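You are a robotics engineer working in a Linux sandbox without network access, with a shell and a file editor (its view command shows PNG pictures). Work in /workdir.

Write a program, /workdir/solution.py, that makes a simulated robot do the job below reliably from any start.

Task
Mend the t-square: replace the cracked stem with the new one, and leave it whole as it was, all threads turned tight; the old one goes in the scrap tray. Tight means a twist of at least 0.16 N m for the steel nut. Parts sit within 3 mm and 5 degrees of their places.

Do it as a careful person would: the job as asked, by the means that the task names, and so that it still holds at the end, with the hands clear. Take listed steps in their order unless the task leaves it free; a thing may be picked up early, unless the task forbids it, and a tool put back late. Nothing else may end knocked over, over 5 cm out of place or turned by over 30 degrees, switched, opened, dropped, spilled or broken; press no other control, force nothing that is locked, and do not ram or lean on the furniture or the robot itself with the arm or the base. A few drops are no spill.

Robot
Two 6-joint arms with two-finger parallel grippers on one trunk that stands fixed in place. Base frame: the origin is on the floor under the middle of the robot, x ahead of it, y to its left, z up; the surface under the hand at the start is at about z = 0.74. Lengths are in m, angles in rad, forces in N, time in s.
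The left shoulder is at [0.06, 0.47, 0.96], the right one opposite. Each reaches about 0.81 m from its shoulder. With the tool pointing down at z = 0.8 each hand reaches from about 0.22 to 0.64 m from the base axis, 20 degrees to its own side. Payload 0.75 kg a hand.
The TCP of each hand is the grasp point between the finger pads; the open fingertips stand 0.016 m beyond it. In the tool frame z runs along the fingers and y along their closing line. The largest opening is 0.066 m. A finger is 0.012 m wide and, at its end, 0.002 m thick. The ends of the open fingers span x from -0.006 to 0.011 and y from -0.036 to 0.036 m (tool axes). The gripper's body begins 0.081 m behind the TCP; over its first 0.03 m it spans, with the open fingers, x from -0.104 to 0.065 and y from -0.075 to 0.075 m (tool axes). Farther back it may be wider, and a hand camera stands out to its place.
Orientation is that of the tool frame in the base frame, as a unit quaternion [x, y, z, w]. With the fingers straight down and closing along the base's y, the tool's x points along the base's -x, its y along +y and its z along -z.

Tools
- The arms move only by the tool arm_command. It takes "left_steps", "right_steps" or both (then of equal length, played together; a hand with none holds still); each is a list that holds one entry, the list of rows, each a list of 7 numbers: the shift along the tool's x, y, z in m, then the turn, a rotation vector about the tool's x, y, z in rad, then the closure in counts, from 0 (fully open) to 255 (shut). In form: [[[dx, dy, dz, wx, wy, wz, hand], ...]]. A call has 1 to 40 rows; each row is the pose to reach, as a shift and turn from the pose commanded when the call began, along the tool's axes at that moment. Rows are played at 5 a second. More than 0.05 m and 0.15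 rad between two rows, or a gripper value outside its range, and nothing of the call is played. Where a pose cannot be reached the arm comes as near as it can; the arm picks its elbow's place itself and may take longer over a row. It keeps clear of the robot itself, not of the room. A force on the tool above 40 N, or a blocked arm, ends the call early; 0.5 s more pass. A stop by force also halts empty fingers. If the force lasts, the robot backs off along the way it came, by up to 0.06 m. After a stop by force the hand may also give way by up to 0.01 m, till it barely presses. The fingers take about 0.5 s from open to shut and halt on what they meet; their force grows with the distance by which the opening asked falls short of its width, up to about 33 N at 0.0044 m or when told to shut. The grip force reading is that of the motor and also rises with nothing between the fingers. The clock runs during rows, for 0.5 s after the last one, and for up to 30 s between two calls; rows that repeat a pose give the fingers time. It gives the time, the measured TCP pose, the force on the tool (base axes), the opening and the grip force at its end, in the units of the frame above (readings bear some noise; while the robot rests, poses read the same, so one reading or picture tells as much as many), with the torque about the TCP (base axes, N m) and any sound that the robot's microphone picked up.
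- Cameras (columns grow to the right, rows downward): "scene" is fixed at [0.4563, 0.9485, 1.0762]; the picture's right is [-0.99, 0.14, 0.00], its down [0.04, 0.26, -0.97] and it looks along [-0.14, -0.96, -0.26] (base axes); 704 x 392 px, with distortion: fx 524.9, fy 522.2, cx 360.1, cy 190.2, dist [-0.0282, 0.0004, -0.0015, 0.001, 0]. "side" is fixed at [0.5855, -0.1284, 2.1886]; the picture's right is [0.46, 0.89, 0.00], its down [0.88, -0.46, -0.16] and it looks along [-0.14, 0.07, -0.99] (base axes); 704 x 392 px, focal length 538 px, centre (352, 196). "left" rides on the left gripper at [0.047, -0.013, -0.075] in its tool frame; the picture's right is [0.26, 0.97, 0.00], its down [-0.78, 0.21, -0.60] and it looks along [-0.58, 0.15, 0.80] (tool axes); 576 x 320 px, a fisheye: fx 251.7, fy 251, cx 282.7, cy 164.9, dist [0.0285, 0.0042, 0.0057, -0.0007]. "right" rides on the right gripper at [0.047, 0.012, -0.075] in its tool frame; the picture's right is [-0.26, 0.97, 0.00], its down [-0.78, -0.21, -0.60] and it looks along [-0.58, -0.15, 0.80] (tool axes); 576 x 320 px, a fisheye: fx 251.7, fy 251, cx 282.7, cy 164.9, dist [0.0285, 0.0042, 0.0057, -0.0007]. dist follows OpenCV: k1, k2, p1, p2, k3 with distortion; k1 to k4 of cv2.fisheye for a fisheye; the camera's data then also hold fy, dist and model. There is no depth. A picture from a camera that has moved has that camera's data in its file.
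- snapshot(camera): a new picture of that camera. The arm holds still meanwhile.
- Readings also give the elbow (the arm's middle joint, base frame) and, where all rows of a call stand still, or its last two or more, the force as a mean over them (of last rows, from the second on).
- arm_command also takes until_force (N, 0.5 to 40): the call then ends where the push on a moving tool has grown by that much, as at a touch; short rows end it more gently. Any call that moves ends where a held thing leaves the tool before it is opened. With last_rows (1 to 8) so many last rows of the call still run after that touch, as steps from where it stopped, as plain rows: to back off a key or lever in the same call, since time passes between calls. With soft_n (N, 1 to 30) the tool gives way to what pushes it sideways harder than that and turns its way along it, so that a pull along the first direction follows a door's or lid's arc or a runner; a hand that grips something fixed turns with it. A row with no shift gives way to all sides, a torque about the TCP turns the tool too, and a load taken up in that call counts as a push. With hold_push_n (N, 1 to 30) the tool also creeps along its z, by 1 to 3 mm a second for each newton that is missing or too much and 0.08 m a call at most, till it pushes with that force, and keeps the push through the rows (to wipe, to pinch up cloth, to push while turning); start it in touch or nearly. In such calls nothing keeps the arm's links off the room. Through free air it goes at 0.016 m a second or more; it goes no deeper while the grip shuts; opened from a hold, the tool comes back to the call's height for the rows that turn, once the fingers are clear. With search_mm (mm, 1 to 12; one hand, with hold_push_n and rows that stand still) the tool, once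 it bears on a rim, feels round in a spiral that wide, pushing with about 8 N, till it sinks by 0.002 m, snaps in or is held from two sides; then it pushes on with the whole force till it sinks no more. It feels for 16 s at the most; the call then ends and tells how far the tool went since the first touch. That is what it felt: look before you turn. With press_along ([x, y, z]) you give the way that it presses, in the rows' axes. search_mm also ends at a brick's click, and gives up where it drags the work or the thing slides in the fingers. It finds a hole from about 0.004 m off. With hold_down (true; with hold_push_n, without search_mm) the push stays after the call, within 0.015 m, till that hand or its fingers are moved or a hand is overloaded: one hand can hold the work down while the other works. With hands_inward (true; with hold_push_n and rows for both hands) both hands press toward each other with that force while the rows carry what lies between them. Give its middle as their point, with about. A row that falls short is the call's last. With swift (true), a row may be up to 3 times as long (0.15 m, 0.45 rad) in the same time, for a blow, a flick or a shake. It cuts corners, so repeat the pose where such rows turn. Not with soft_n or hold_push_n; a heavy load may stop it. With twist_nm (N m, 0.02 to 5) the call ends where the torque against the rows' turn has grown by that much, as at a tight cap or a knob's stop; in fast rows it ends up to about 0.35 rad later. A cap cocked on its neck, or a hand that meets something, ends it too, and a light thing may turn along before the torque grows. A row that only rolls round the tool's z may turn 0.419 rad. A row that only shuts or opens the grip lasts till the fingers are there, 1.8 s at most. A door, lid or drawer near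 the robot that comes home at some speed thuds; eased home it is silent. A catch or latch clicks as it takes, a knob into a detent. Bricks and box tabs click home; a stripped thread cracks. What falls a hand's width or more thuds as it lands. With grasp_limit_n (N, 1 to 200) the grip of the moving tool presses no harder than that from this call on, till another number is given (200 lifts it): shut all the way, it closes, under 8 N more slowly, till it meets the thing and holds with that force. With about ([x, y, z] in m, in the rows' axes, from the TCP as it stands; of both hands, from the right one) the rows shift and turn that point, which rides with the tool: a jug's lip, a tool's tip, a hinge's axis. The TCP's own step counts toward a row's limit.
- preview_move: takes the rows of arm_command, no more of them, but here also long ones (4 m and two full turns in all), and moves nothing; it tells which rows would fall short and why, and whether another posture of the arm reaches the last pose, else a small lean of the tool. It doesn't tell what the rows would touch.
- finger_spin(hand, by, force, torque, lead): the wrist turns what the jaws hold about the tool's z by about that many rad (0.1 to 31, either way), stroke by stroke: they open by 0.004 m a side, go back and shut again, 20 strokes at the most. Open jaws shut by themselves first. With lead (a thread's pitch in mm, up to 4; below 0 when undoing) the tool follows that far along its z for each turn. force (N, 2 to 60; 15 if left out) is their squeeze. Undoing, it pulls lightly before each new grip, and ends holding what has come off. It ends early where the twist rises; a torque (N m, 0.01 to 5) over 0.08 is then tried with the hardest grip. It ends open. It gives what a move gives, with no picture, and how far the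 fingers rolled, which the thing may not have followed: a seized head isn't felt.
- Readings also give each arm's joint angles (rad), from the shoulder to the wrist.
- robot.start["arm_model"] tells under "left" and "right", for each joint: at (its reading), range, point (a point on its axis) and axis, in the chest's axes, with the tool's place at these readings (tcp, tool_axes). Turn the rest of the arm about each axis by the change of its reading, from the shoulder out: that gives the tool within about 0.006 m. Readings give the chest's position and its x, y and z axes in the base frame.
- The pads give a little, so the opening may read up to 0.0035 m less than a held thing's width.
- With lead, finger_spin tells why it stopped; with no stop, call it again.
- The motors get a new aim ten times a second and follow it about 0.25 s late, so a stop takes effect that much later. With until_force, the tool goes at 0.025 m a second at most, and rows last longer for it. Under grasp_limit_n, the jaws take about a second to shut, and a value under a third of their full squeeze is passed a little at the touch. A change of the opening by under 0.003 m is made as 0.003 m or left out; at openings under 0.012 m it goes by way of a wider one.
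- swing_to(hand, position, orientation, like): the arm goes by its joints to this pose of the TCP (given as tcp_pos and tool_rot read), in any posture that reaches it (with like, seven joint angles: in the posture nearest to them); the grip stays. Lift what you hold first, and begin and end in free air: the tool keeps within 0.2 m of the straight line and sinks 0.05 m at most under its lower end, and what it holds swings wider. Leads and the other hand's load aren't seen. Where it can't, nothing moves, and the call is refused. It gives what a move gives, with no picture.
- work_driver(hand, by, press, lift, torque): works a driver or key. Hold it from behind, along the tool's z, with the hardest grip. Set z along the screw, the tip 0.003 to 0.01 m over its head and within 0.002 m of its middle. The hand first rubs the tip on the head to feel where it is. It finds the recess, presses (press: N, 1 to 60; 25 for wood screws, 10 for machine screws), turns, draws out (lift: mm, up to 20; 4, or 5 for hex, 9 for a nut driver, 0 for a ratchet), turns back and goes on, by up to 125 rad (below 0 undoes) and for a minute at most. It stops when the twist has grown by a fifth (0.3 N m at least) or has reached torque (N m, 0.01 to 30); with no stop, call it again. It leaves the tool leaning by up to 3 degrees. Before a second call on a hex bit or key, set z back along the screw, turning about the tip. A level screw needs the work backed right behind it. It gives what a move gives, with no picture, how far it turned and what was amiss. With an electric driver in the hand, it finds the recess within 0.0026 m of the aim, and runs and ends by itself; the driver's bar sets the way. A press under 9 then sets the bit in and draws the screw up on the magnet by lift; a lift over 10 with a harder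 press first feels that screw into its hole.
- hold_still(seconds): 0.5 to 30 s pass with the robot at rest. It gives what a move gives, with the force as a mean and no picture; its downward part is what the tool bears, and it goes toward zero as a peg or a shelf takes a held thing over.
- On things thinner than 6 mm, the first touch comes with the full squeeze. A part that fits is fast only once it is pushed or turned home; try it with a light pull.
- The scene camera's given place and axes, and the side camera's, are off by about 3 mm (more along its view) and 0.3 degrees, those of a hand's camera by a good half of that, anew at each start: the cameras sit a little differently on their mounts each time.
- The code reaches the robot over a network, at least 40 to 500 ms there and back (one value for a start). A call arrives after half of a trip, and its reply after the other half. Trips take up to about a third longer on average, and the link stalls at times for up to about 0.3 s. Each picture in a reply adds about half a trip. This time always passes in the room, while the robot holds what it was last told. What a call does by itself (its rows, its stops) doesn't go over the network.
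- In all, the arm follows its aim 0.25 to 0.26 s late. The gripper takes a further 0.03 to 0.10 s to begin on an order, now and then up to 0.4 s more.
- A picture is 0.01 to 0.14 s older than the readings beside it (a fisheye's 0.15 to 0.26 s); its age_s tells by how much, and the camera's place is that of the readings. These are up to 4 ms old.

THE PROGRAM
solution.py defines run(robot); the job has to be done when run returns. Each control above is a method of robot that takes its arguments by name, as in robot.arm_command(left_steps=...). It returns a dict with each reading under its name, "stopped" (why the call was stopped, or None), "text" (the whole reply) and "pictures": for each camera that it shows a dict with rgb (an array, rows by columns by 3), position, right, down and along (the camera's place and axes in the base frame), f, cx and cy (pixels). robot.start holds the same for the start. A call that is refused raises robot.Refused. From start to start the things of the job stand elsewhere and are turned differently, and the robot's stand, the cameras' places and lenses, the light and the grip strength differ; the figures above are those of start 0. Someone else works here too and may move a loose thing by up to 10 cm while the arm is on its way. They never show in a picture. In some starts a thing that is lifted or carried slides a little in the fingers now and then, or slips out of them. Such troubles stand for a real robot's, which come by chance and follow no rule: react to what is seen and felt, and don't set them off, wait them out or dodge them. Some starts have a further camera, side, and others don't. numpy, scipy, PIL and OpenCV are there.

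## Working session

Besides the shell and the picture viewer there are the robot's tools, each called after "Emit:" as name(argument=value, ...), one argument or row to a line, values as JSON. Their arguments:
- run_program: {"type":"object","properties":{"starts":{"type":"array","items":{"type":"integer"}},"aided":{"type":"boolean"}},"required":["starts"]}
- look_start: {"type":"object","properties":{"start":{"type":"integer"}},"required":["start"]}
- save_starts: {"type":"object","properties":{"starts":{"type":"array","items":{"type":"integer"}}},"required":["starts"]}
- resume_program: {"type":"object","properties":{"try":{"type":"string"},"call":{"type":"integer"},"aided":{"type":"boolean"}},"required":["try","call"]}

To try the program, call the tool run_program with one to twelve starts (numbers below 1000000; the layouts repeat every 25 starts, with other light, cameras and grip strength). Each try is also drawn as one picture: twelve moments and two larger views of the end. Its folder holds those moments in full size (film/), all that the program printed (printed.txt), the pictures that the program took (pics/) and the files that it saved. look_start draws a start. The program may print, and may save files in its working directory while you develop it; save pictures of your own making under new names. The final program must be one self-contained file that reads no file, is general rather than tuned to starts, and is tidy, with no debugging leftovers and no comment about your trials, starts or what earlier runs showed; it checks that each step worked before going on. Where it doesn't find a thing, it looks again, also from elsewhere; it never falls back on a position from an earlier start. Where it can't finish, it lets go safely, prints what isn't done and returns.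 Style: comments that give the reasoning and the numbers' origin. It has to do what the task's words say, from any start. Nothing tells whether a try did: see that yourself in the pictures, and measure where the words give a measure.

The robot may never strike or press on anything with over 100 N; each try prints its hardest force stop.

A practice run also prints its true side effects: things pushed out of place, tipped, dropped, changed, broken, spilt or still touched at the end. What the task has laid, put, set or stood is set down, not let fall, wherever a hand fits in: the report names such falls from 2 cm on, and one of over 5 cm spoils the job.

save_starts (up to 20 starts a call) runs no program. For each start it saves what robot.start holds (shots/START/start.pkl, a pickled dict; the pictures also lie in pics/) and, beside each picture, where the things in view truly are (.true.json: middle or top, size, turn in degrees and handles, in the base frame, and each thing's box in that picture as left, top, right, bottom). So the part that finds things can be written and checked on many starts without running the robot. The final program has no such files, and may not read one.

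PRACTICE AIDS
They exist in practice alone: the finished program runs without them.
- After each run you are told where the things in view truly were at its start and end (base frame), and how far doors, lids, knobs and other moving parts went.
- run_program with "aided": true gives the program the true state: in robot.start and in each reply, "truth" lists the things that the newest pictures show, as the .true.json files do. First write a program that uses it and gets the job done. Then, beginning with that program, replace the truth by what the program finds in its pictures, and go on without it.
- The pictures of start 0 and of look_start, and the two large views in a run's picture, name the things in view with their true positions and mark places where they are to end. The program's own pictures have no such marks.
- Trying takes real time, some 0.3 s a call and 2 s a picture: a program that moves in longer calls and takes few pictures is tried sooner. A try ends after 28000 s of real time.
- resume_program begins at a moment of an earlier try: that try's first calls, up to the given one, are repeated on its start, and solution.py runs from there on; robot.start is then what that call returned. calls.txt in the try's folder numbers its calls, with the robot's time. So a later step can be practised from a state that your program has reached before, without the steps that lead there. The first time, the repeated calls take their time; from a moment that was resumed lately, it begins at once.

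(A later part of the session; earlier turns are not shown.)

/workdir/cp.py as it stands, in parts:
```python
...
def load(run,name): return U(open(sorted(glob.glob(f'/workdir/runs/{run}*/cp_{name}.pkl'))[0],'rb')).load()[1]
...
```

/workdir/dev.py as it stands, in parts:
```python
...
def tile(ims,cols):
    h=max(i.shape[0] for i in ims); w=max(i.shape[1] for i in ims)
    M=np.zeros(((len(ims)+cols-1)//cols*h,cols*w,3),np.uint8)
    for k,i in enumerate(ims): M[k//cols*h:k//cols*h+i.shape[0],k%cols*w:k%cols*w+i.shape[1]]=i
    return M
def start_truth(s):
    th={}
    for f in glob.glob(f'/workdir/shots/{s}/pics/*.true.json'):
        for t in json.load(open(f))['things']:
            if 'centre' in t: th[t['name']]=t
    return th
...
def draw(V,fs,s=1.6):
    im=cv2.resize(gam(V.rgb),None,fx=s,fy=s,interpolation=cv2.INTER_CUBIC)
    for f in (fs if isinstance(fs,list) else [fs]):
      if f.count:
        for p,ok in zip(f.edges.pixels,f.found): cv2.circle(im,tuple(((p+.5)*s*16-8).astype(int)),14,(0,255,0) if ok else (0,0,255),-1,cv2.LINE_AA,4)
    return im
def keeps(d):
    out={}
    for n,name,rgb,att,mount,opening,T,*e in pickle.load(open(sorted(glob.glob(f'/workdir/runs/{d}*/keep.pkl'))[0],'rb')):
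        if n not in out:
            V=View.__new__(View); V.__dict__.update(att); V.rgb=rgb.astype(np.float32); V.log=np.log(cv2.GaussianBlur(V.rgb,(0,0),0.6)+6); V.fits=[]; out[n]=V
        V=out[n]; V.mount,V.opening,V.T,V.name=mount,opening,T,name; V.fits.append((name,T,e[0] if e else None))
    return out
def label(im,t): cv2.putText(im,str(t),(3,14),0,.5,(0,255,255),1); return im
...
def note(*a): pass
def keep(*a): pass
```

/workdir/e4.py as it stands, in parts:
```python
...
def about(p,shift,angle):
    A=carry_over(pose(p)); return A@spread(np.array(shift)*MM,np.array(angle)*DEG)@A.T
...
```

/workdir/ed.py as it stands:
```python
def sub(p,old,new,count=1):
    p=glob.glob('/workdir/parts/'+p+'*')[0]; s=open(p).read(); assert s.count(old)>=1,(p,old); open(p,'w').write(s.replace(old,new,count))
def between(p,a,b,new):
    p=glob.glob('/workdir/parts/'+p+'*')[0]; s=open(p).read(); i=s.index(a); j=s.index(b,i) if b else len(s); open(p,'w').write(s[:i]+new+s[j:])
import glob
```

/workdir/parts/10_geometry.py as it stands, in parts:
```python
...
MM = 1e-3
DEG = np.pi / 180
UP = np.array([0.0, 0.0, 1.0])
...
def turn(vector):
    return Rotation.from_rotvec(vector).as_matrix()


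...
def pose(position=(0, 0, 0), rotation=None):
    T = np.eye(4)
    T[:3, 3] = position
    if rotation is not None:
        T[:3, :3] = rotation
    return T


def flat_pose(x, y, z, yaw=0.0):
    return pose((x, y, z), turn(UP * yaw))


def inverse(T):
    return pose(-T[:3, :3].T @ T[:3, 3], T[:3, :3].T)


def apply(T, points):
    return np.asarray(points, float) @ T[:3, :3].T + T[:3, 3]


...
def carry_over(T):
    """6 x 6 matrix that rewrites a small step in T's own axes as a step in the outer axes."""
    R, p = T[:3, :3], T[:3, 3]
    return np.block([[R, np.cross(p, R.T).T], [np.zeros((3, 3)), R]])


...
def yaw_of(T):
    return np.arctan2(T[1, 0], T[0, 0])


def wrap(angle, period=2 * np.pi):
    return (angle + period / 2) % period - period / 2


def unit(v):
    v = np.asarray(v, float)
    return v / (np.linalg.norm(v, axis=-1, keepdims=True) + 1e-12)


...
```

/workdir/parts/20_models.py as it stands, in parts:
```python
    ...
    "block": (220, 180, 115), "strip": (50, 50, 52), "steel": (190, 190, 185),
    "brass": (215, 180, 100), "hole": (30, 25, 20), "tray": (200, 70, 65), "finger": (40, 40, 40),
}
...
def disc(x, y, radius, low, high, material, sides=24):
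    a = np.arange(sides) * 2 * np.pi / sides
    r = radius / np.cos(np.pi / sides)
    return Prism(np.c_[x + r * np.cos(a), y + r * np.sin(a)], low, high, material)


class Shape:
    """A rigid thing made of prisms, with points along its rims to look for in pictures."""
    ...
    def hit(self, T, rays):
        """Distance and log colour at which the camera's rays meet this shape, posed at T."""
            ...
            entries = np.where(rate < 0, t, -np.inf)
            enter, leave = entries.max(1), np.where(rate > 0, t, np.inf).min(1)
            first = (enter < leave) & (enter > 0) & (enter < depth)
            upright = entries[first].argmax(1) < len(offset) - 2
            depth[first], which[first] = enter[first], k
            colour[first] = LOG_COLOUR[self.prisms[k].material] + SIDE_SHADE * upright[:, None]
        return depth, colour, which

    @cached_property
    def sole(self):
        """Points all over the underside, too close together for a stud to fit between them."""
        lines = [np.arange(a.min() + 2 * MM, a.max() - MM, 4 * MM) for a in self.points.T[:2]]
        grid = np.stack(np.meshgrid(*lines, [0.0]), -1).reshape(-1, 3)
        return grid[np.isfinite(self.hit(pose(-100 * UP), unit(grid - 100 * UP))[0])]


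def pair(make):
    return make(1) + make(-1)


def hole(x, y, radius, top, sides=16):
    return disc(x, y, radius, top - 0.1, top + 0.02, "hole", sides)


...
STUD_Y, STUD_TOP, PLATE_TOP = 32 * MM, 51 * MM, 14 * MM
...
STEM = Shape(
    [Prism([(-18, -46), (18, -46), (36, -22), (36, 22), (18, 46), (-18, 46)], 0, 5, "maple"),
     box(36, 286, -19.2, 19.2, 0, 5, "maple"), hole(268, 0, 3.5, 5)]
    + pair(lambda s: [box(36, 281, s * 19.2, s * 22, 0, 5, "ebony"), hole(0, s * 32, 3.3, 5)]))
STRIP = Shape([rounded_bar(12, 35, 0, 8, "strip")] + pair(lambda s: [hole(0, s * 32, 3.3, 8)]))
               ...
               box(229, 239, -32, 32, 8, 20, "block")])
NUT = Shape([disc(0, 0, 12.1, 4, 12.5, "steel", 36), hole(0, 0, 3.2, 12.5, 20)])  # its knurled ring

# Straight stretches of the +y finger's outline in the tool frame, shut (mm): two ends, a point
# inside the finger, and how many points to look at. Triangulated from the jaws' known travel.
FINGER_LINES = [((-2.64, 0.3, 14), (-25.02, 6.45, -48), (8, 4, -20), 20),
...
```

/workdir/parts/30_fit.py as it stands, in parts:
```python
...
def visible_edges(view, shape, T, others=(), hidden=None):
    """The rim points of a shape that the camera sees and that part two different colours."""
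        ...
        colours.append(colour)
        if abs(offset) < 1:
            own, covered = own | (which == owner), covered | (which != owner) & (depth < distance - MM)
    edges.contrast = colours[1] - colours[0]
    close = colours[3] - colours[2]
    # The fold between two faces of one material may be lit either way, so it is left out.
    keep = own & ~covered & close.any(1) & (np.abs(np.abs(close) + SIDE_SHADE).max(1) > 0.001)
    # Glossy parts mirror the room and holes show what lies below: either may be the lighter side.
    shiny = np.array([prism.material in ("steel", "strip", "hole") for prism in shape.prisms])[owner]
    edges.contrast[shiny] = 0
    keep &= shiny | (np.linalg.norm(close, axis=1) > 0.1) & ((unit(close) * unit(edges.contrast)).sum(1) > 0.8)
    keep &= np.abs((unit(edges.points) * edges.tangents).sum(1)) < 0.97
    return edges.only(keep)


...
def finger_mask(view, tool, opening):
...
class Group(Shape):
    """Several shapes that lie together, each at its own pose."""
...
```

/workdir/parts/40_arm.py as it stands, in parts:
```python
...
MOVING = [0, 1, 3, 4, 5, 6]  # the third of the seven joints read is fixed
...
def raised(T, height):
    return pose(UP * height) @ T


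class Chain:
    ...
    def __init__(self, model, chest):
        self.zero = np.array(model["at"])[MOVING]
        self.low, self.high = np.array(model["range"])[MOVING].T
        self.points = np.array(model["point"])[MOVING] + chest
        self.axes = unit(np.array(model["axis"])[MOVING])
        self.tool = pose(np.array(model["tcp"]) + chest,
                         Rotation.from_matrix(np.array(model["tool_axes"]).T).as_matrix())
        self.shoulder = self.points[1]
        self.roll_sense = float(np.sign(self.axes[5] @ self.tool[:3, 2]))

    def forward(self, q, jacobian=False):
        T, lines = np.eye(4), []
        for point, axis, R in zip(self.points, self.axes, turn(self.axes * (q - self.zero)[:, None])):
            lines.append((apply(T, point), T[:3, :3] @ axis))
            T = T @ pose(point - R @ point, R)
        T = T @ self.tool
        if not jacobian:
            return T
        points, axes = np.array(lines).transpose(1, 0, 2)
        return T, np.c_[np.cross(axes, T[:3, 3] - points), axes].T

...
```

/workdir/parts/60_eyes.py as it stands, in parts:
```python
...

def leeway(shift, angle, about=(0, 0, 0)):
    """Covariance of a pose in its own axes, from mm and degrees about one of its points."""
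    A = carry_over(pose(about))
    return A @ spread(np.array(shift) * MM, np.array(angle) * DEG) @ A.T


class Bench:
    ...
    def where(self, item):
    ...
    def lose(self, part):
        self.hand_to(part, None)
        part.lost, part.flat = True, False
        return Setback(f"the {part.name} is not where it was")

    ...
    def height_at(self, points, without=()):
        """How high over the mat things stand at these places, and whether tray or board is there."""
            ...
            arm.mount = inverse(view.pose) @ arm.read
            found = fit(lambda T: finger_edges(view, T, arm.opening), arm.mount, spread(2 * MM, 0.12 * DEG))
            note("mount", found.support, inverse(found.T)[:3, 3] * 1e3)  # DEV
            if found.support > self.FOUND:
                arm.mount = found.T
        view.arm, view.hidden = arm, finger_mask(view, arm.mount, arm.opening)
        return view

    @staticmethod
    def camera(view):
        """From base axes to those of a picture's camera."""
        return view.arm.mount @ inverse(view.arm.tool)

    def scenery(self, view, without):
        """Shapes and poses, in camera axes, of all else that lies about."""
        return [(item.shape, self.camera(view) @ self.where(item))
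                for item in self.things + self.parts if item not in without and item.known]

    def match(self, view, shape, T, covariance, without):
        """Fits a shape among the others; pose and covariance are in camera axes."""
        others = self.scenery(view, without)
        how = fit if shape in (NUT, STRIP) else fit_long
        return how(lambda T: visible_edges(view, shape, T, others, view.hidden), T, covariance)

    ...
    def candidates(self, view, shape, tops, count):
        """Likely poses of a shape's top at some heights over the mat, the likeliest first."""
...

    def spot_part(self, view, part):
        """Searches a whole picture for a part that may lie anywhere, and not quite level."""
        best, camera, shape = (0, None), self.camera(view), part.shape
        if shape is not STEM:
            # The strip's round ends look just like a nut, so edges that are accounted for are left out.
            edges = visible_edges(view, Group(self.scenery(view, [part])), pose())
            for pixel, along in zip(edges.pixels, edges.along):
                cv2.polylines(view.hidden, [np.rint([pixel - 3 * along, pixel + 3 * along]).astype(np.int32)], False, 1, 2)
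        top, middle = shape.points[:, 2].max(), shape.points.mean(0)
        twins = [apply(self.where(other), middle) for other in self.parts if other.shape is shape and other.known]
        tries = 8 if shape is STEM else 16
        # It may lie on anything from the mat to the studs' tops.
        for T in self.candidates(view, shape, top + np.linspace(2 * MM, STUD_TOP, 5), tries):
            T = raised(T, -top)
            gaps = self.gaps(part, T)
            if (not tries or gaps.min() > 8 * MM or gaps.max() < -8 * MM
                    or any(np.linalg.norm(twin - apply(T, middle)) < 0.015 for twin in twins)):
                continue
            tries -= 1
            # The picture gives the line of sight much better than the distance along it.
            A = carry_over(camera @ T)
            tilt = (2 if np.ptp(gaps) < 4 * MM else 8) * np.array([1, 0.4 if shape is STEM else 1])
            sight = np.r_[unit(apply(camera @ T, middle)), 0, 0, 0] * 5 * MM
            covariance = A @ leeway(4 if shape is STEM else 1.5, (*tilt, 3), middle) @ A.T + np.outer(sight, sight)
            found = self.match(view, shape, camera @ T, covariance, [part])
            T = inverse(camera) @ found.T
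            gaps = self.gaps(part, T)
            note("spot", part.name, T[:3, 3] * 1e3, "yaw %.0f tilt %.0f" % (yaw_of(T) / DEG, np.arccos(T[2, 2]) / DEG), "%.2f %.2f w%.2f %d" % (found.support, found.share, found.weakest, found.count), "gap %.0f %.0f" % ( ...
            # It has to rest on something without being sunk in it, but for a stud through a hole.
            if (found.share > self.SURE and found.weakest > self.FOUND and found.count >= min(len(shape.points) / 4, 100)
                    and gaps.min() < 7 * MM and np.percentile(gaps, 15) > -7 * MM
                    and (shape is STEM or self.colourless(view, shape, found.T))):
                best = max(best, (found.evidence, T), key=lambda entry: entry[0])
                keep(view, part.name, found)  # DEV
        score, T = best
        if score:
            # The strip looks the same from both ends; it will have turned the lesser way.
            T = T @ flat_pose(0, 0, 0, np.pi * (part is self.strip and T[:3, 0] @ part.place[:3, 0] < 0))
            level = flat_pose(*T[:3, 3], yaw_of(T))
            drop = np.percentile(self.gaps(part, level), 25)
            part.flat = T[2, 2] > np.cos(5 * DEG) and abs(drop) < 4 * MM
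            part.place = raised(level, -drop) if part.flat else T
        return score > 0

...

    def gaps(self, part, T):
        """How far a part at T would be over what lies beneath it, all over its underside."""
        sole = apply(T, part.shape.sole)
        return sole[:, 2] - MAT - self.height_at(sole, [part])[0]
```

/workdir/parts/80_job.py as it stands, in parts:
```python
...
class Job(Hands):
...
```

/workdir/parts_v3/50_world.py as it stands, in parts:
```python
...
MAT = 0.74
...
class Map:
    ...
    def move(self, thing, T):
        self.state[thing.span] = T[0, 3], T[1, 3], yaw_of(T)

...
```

```bash
cd /workdir && cat > p3.py <<'E'
from ed import *
sub('20','''    "brass": (215, 180, 100),''','''    "collar": (180, 180, 175), "brass": (215, 180, 100),''')
between('20','''NUT = Shape(''','''
# Straight stretches''','''NUT = Shape([disc(0, 0, 12.1, 4, 12.5, "steel", 36), hole(0, 0, 3.2, 12.5, 20),  # the knurled ring
             disc(0, 0, 6.9, 0, 4, "collar", 16), hole(0, 0, 3.2, 0.08, 20)])
''')
sub('30','''("steel", "strip", "hole")''','''("steel", "collar", "strip", "hole")''')
between('20','''    @cached_property
    def sole''','''

def pair''','''    @cached_property
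    def middle(self):
        return (self.points.min(0) + self.points.max(0)) / 2

    @cached_property
    def skin(self):
        """Points all over top and underside, too close together for a stud to fit between them."""
        lines = [np.arange(a.min() + 2 * MM, a.max() - MM, 4 * MM) for a in self.points.T[:2]]
        grid, points = np.stack(np.meshgrid(*lines, [0.0]), -1).reshape(-1, 3), []
        for eye in (100 * UP, -100 * UP):
            depth = self.hit(pose(-eye), unit(grid - eye))[0]
            points.append(eye + depth[depth < np.inf, None] * unit(grid - eye)[depth < np.inf])
        return np.vstack(points)
''')
sub('10','''def inverse(T):''','''def about(point, rotation):
    return pose(point - rotation @ point, rotation)


def inverse(T):''')
sub('10','''def wrap(angle''','''def tilt_of(T):
    return np.arccos(np.clip(T[2, 2], -1, 1))


def wrap(angle''')
sub('40','''            T = T @ pose(point - R @ point, R)''','''            T = T @ about(point, R)''')
sub('60','''def leeway(shift, angle, about=(0, 0, 0)):''','''def leeway(shift, angle, point=(0, 0, 0)):''')
sub('60','''carry_over(pose(about))''','''carry_over(pose(point))''')
sub('40','''        self.points = np.array(model["point"])[MOVING] + chest
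''','''        self.low[4] = 0.25  # a straight wrist would have to whirl round to follow a line
        self.points = np.array(model["point"])[MOVING] + chest
''')
between('60','''    def spot_part(self, view, part):''','''    @staticmethod
    def colourless''','''    def spot_part(self, view, part):
        """Searches a whole picture for a part that may lie anywhere, and any way up."""
        shape, top = part.shape, part.shape.points[:, 2].max()
        if shape is not STEM:
            # The strip's round ends look just like a nut, so edges that are accounted for are left out.
            edges = visible_edges(view, Group(self.scenery(view, [part])), pose())
            for pixel, along in zip(edges.pixels, edges.along):
                cv2.polylines(view.hidden, [np.rint([pixel - 3 * along, pixel + 3 * along]).astype(np.int32)], False, 1, 2)
        twins = [apply(self.where(other), shape.middle) for other in self.parts if other.shape is shape and other.known]
        places = []
        # It may lie on anything from the mat to the studs' tops.
        for T in self.candidates(view, shape, top + np.linspace(2 * MM, STUD_TOP, 5), 10):
            T = raised(T, -top)
            gaps = self.gaps(part, T)
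            if (gaps.min() < 8 * MM and gaps.max() > top - 8 * MM
                    and all(np.linalg.norm(twin - apply(T, shape.middle)) > 0.015 for twin in twins)):
                places.append(T)
                if len(places) == (8 if shape is STEM else 14):
                    break
        level, tilted = ATTITUDES[shape]
        fits = [self.fit_fallen(view, part, T @ about(shape.middle, R), 2 if np.ptp(self.gaps(part, T)) < top + 4 * MM else 7)
                for T in places for R in level]
        if not any(found.believed and found.share > 0.85 for found in fits):
            # Tilted, its outline still fits the level one in part.
            evidence = np.reshape([found.evidence for found in fits], (-1, len(level))).max(1)
            fits += [self.fit_fallen(view, part, places[k] @ about(shape.middle, R), 10)
                     for k in np.argsort(-evidence)[:3] for R in tilted]
        best = max((found for found in fits if found.believed), key=lambda found: found.evidence, default=None)
        for f in sorted(fits, key=lambda f: -f.evidence)[:4]: note("spot", part.name, f.text)  # DEV
        self.fits = fits  # DEV
        if best:
            keep(view, part.name, best)  # DEV
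            T = inverse(self.camera(view)) @ best.T
            # The strip looks the same from both ends; it will have turned the lesser way.
            T = T @ flat_pose(0, 0, 0, np.pi * (part is self.strip and T[:3, 0] @ part.place[:3, 0] < 0))
            # Lying nearly level on something, it lies level.
            lean = np.cross(T[:3, 2], UP * np.sign(T[2, 2]))
            flat = T @ about(shape.middle, turn(lean @ T[:3, :3]))
            drop = np.percentile(self.gaps(part, flat), 6)
            part.flat = np.linalg.norm(lean) < 6 * DEG and abs(drop) < 4 * MM
            part.place = raised(flat, -drop) if part.flat else T
        return best is not None

    def fit_fallen(self, view, part, T, tilt):
        """Fits a part near a pose, with a leeway of `tilt` degrees, and tells if it can be believed."""
        shape, guess = part.shape, self.camera(view) @ T
        loose = leeway(4, (tilt, tilt / 3, 3), shape.middle) if shape is STEM else leeway(2, (tilt, tilt, 3), shape.middle)
        # The search has given the line of sight much better than the distance along it.
        A, sight = carry_over(guess), np.r_[unit(apply(guess, shape.middle)), 0, 0, 0] * 5 * MM
        found = self.match(view, shape, guess, A @ loose @ A.T + np.outer(sight, sight), [part])
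        gaps = self.gaps(part, inverse(self.camera(view)) @ found.T)
        # It has to rest on something without being sunk in it, but for a stud through a hole.
        found.believed = (found.share > self.SURE and found.weakest > self.FOUND
                          and found.count >= {NUT: 25, STRIP: 45, STEM: 100}[shape]
                          and gaps.min() < 7 * MM and np.percentile(gaps, 8) > -6 * MM
                          and (shape is STEM or self.colourless(view, shape, found.T)))
        T = found.at = inverse(self.camera(view)) @ found.T; found.text = "%s yaw %.0f tilt %.0f %.2f %.2f w%.2f n%d ev%.0f gap %.0f %.0f %s %s" % (np.round(apply(inverse(self.where(self.jig)) @ T, shape.middle) * 1e3), yaw_of(T) / DEG, tilt_of(T) / DEG, found.support, found.share, found.weakest, found.count, found.evidence, gaps.min() * 1e3, np.percentile(gaps, 8) * 1e3, self.colourless(view, shape, found.T), "BELIEVED" * int(found.believed))  # DEV
        return found

''')
sub('60','''def leeway(''','''# How a fallen part may lie, level and tilted, in steps that a fit's leeway spans.
ATTITUDES = {
    STEM: ([np.eye(3)], []),
    STRIP: ([np.eye(3)], turn(np.array([(0, 30, 0), (0, -30, 0), (0, 60, 0), (0, -60, 0), (0, 90, 0),
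                                        (20, 0, 0), (-20, 0, 0)]) * DEG)),
    NUT: (turn([(0, 0, 0), (np.pi, 0, 0)]),
          [turn(turn(UP * a) @ (tilt * DEG, 0, 0)) for tilt, count in ((35, 6), (72, 9), (108, 9), (145, 6))
           for a in np.arange(count) * 2 * np.pi / count]),
}


def leeway(''')
between('60','''    def gaps(self, part, T):''',None,'''    def gaps(self, part, T):
        """How far the points of a part at T would be over what lies beneath them."""
        skin = apply(T, part.shape.skin)
        return skin[:, 2] - MAT - self.height_at(skin, [part])[0]
''')
E
python3 p3.py && cat > t_fall.py <<'E'
from dev import *
import types
def truth_at(run):
    d=sorted(glob.glob(f'/workdir/runs/{run}*'))[0]
    log=pickle.load(open(d+'/log.pkl','rb')); out={}; cur={}
    for n,a,k,r in log:
        for t in r.get('truth') or []:
            if 'centre' in t and 'nut' not in t['name']: cur[t['name']]=t
        out[n]=dict(cur)
    return d,out
def tpose(t,dx=0): return flat_pose(*t['centre'][:2],MAT,t['yaw']*DEG)@pose((dx,0,0))
def bench(d,th):
    R=types.SimpleNamespace(start=pickle.load(open(d+'/start.pkl','rb'))); B=Job(R)
    for thing,dx in ((B.jig,-.14),(B.tray,0),(B.board,-.134)):
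        if thing.name in th: B.map.move(thing,tpose(th[thing.name],dx)); thing.known=True
    return B
class FA:
    pass
def setup(B,V):
    T=[f for f in V.fits if f[0]=='setting jig'][0][1]
    a=FA(); a.mount=V.mount; a.tool=B.where(B.jig)@inverse(T)@V.mount; V.arm=a; V.hidden=finger_mask(V,V.mount,V.opening)
if __name__=='__main__':
    run,pname=sys.argv[1],sys.argv[2]; lo,hi,step=map(int,sys.argv[3:6])
    K=keeps(run); d,TH=truth_at(run); ims=[]
    for n in [n for n in K if lo<=n<=hi and any(f[0]=='setting jig' for f in K[n].fits)][::step]:
        th=TH[n] or start_truth(int(run.split('start')[1])%25)
        B=bench(d,th); V=K[n]; setup(B,V); part=[p for p in B.parts if p.name.startswith(pname)][0]
        if pname=='clamp':
            for q in B.nuts: q.lost=True
        B.lose(part); t=time.time(); ok=B.spot_part(V,part)
        fs=sorted(B.fits,key=lambda f:(-f.believed,-f.evidence))
        print(n,'%.1fs'%(time.time()-t),len(fs),fs[0].text if fs else '')
        if fs: ims.append(label(draw(V,fs[0],1.0),n))
    cv2.imwrite('v/a.png',tile(ims[:12],3))
E
python3 t_fall.py 025_start14 first 88 112 1
```

```text
Traceback (most recent call last):
  File "/workdir/t_fall.py", line 31, in <module>
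    fs=sorted(B.fits,key=lambda f:(-f.believed,-f.evidence))
  File "/workdir/t_fall.py", line 31, in <lambda>
    fs=sorted(B.fits,key=lambda f:(-f.believed,-f.evidence))
                                   ^^^^^^^^^^^
TypeError: The numpy boolean negative, the `-` operator, is not supported, use the `~` operator or the logical_not function instead.
```

View /workdir/v/a.png

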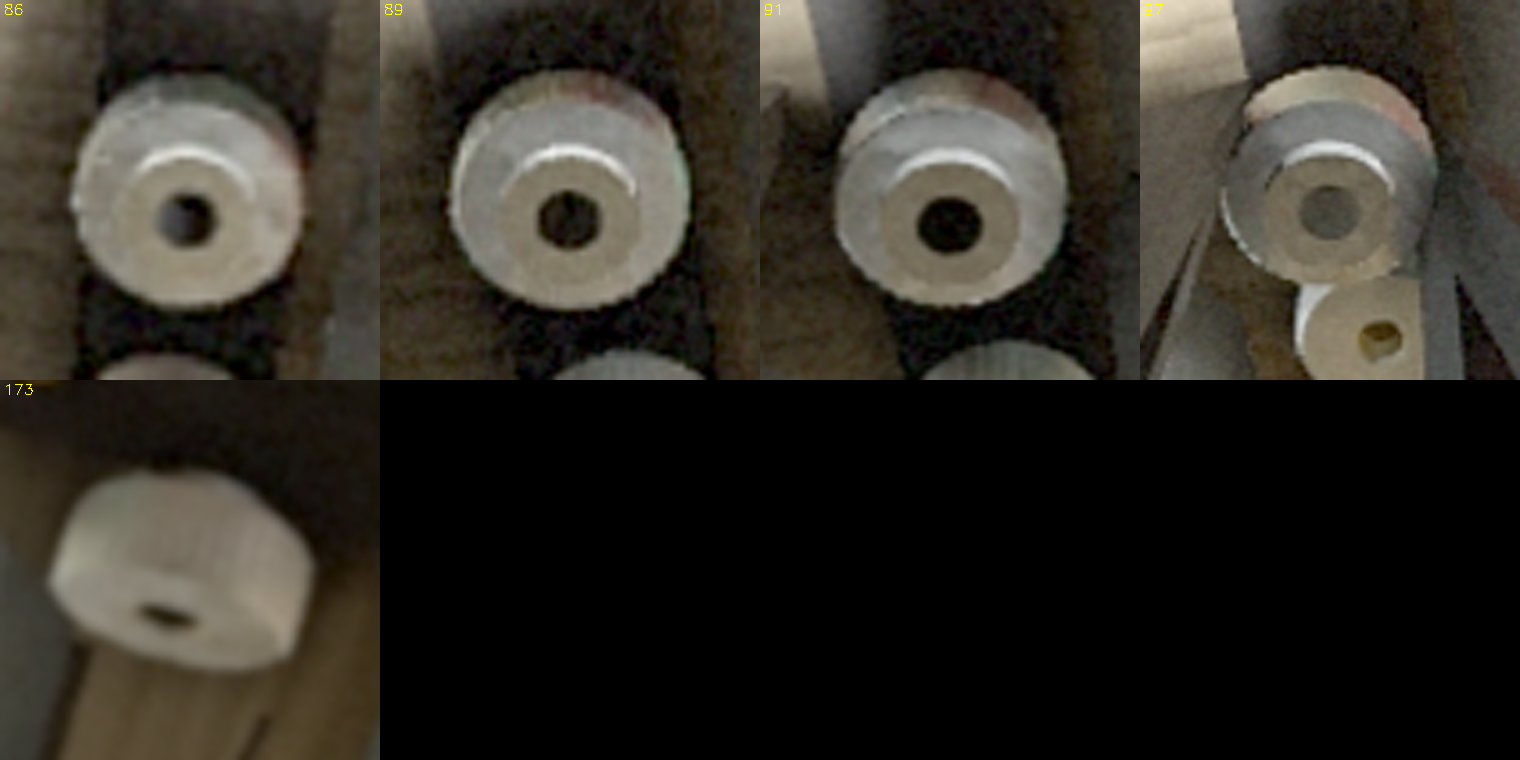

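```bash
cd /workdir && sed -i 's/(-f.believed,-f.evidence)/(not f.believed,-f.evidence)/' t_fall.py && python3 t_fall.py 025_start14 first 88 112 1
```

```text
88 5.5s 118 [ 18. -14.  45.] yaw 4 tilt 44 1.00 1.00 w0.99 n46 ev125 gap 2 4 True BELIEVED
90 4.8s 118 [18. 59. 21.] yaw -0 tilt 179 0.60 0.43 w0.60 n18 ev33 gap -13 -13 False 
92 5.5s 112 [-47. 110.   8.] yaw -114 tilt 143 0.53 0.36 w0.55 n25 ev40 gap -4 -1 False 
94 5.2s 118 [16. 75. 36.] yaw -0 tilt 2 0.63 0.58 w0.58 n26 ev52 gap 2 6 False 
96 5.8s 118 [31. -4. 34.] yaw -0 tilt 180 0.55 0.55 w0.54 n32 ev55 gap -6 -6 True 
98 5.9s 118 [171.   2.  38.] yaw -111 tilt 138 0.89 0.89 w0.87 n33 ev53 gap -7 -4 False 
100 5.5s 118 [ 19. -12.  42.] yaw 4 tilt 43 0.84 0.84 w0.82 n46 ev114 gap -1 0 True BELIEVED
102 5.8s 118 [ 20. -13.  41.] yaw 3 tilt 43 0.96 0.96 w0.94 n47 ev127 gap -1 0 True BELIEVED
104 5.5s 118 [90. -9. 40.] yaw -8 tilt 41 0.55 0.55 w0.51 n36 ev50 gap -2 0 False 
106 6.5s 118 [-98. 122.  16.] yaw 8 tilt 90 0.70 0.70 w0.60 n30 ev33 gap 2 2 False 
108 6.0s 118 [-179.  -46.   37.] yaw -10 tilt 59 0.82 0.82 w0.77 n18 ev45 gap 1 23 False 
110 5.5s 114 [ 21. -16.  47.] yaw 4 tilt 39 0.60 0.60 w0.60 n32 ev60 gap 5 7 True 
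112 4.7s 112 [ 336. -134.   18.] yaw 1 tilt 144 0.70 0.70 w0.73 n31 ev26 gap -1 6 True BELIEVED
```

View /workdir/v/a.png

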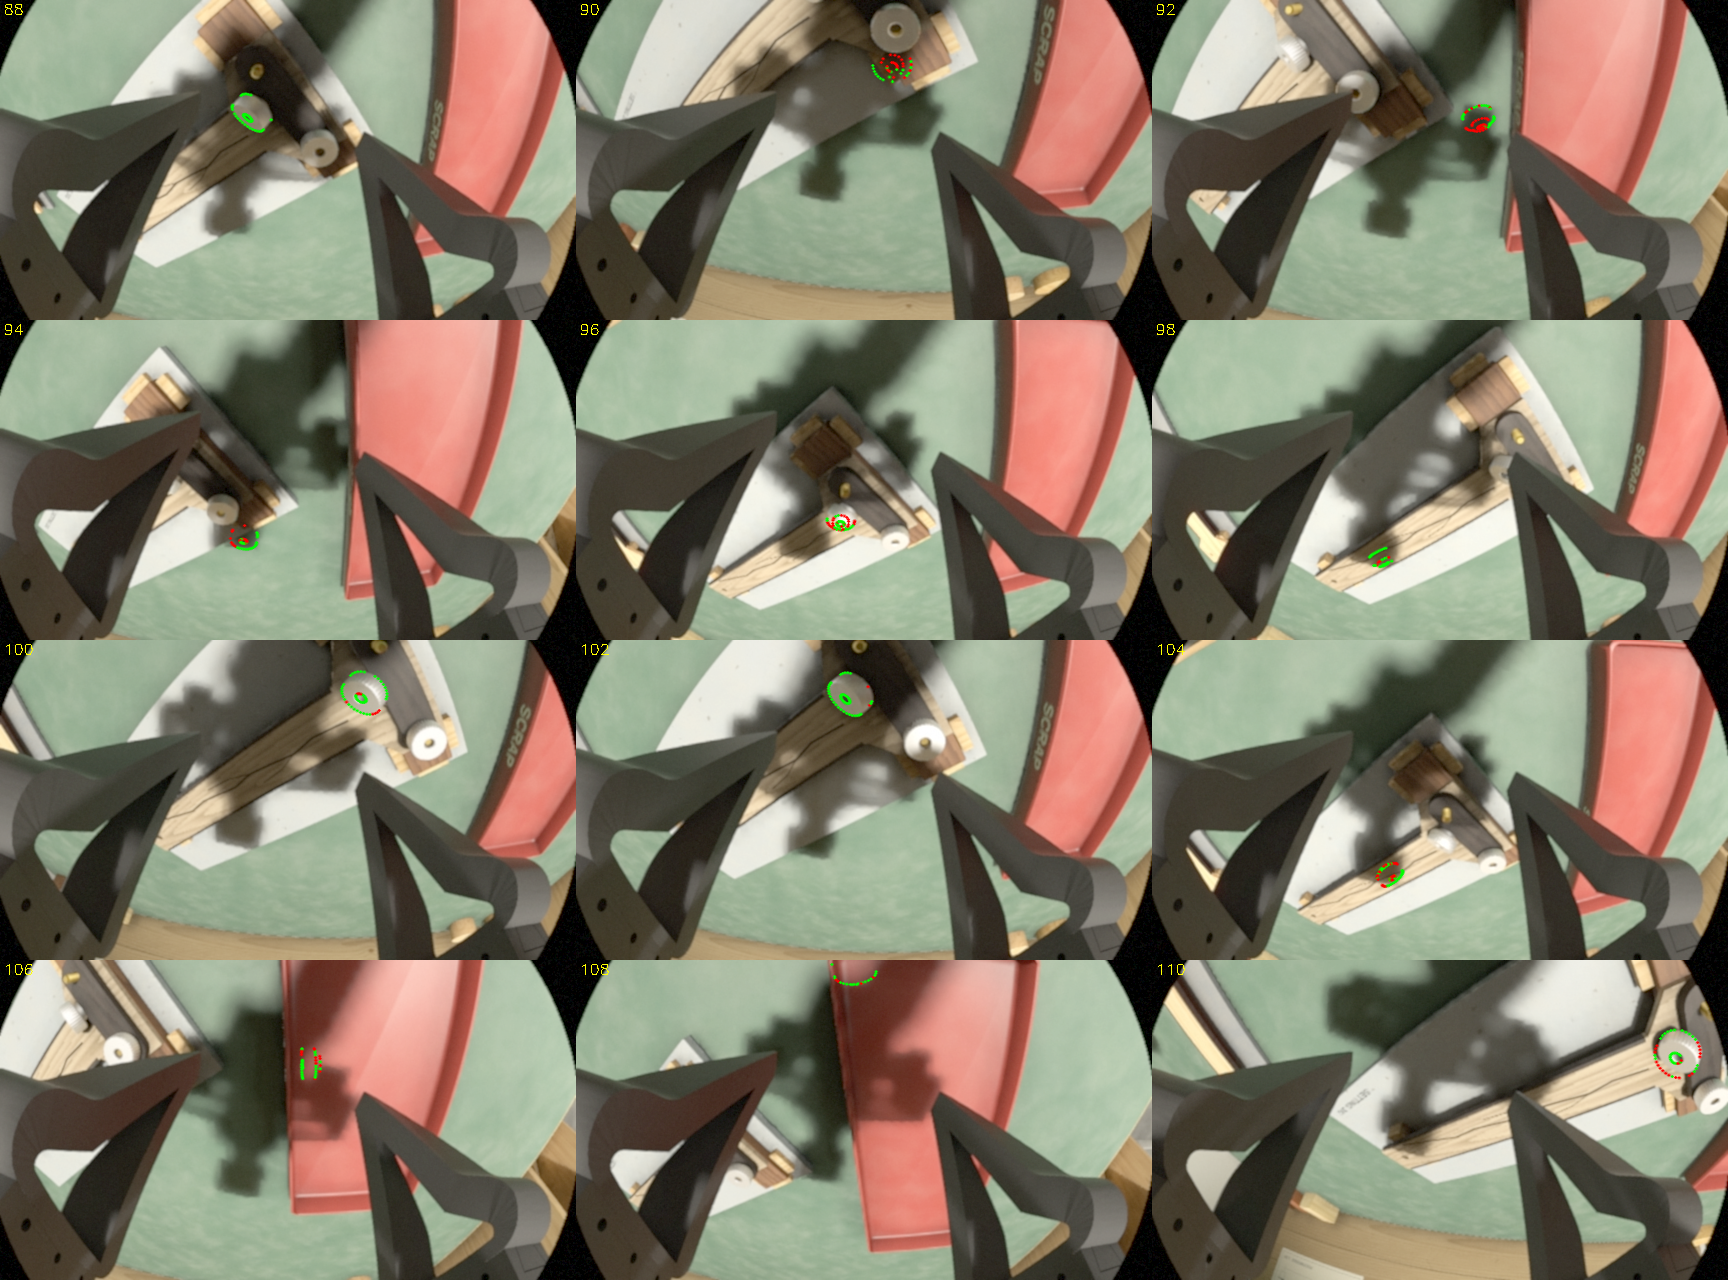

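```bash
cd /workdir && (python3 t_fall.py 025_start15 first 84 86 1; python3 t_fall.py 025_start16 first 86 112 1; python3 t_fall.py 024_start110 clamp 160 185 1) > o1.txt 2>&1 & cd /workdir; python3 t_fall.py 025_start15 first 104 230 2 > o2.txt 2>&1; wait; cut -c1-120 o1.txt; echo; awk '{for(i=1;i<=NF;i++) if($i~/^ev/) printf "%s%s ", $i, ($NF=="BELIEVED"?"*":"")}' o2.txt
```

```text
84 3.0s 28 [ 1. -0. 47.] yaw -0 tilt 180 0.90 0.90 w0.89 n45 ev117 gap -1 -0 True BELIEVED
86 3.2s 28 [ 1. -0. 46.] yaw 0 tilt 179 0.96 0.96 w0.94 n46 ev128 gap -2 -2 True BELIEVED
88 2.8s 28 [-57. -23.   5.] yaw 0 tilt 0 0.93 0.93 w0.91 n50 ev134 gap -2 -1 True BELIEVED
90 11.5s 118 [-57. -24.   7.] yaw 0 tilt 0 0.96 0.93 w0.95 n55 ev151 gap 0 0 False 
92 12.3s 118 [-67.  81.  12.] yaw -4 tilt 84 0.60 0.60 w0.53 n28 ev38 gap 0 3 False 
94 3.0s 28 [-57. -24.   3.] yaw 0 tilt 0 0.93 0.93 w0.91 n51 ev139 gap -3 -3 True BELIEVED
96 11.8s 118 [-57. -23.   7.] yaw -5 tilt 30 0.81 0.81 w0.78 n47 ev120 gap -2 0 True BELIEVED
98 12.2s 118 [-59. -25.   9.] yaw -1 tilt 19 0.86 0.86 w0.84 n42 ev109 gap 1 3 False 
100 3.0s 28 [-57. -24.   6.] yaw -0 tilt 1 0.90 0.90 w0.87 n45 ev119 gap 0 0 True BELIEVED
102 8.5s 118 [-57. -24.   6.] yaw 0 tilt 0 0.91 0.90 w0.89 n53 ev138 gap -1 -1 False 
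104 10.9s 118 [-59. -23.   5.] yaw -0 tilt 0 0.81 0.81 w0.78 n44 ev100 gap -2 -2 True BELIEVED
106 10.5s 118 [-57. -23.   9.] yaw -0 tilt 180 0.66 0.66 w0.66 n50 ev103 gap 3 3 True BELIEVED
108 2.5s 28 [-57. -24.   6.] yaw -0 tilt 0 0.93 0.93 w0.90 n39 ev98 gap 0 0 True BELIEVED
110 3.1s 28 [-57. -24.   5.] yaw -0 tilt 0 0.96 0.95 w0.95 n55 ev151 gap -1 -1 True BELIEVED
112 11.1s 118 [-57. -24.   5.] yaw 0 tilt 0 0.81 0.81 w0.79 n48 ev113 gap -1 -1 True BELIEVED
160 8.3s 35 [158. -19.  46.] yaw 164 tilt 36 0.60 0.60 w0.47 n62 ev118 gap 3 6 True 
162 6.4s 35 [-233.   14.   51.] yaw 98 tilt 32 0.99 0.99 w0.90 n70 ev99 gap 36 40 False 
164 2.9s 14 [24. -0. 37.] yaw 77 tilt 3 0.95 0.95 w0.92 n78 ev219 gap -1 -1 True BELIEVED
166 6.1s 35 [-192. -106.   52.] yaw 101 tilt 58 0.77 0.77 w0.80 n65 ev87 gap 36 40 False 
168 3.8s 14 [23. -1. 38.] yaw 77 tilt 0 0.96 0.94 w0.96 n81 ev231 gap 0 0 True BELIEVED
170 5.7s 35 [-83. -66.  27.] yaw 100 tilt 72 0.88 0.86 w0.57 n77 ev195 gap -12 17 False 
172 7.1s 35 [-107.  -19.   28.] yaw 99 tilt 72 0.70 0.68 w0.33 n63 ev137 gap -12 17 False 
174 5.8s 35 [-223.  -89.   25.] yaw 104 tilt 73 0.86 0.86 w0.39 n69 ev186 gap 10 13 False 
176 6.8s 35 [-90. -54.  27.] yaw 102 tilt 72 0.84 0.83 w0.79 n69 ev174 gap -12 0 False 
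178 7.0s 35 [ -86. -182.   36.] yaw 23 tilt 67 0.58 0.51 w0.49 n37 ev54 gap -4 -0 False 
180 7.2s 35 [-293.   45.   27.] yaw 104 tilt 18 0.60 0.60 w0.35 n50 ev97 gap -11 -2 False 
182 7.2s 35 [-79. -75.  33.] yaw 93 tilt 28 0.54 0.54 w0.45 n61 ev98 gap -11 3 False 
184 6.4s 35 [-149.   55.   21.] yaw 98 tilt 85 0.88 0.88 w0.47 n44 ev121 gap -19 -15 False 

ev100* ev98 ev93 ev63* ev70* ev83* ev91 ev96 ev99 ev55* ev32* ev30 ev29* ev44 ev101 ev51 ev35* ev58* ev63 ev69 ev85 ev41 ev74 ev55 ev79 ev48 ev52 ev72 ev82 ev51 
```

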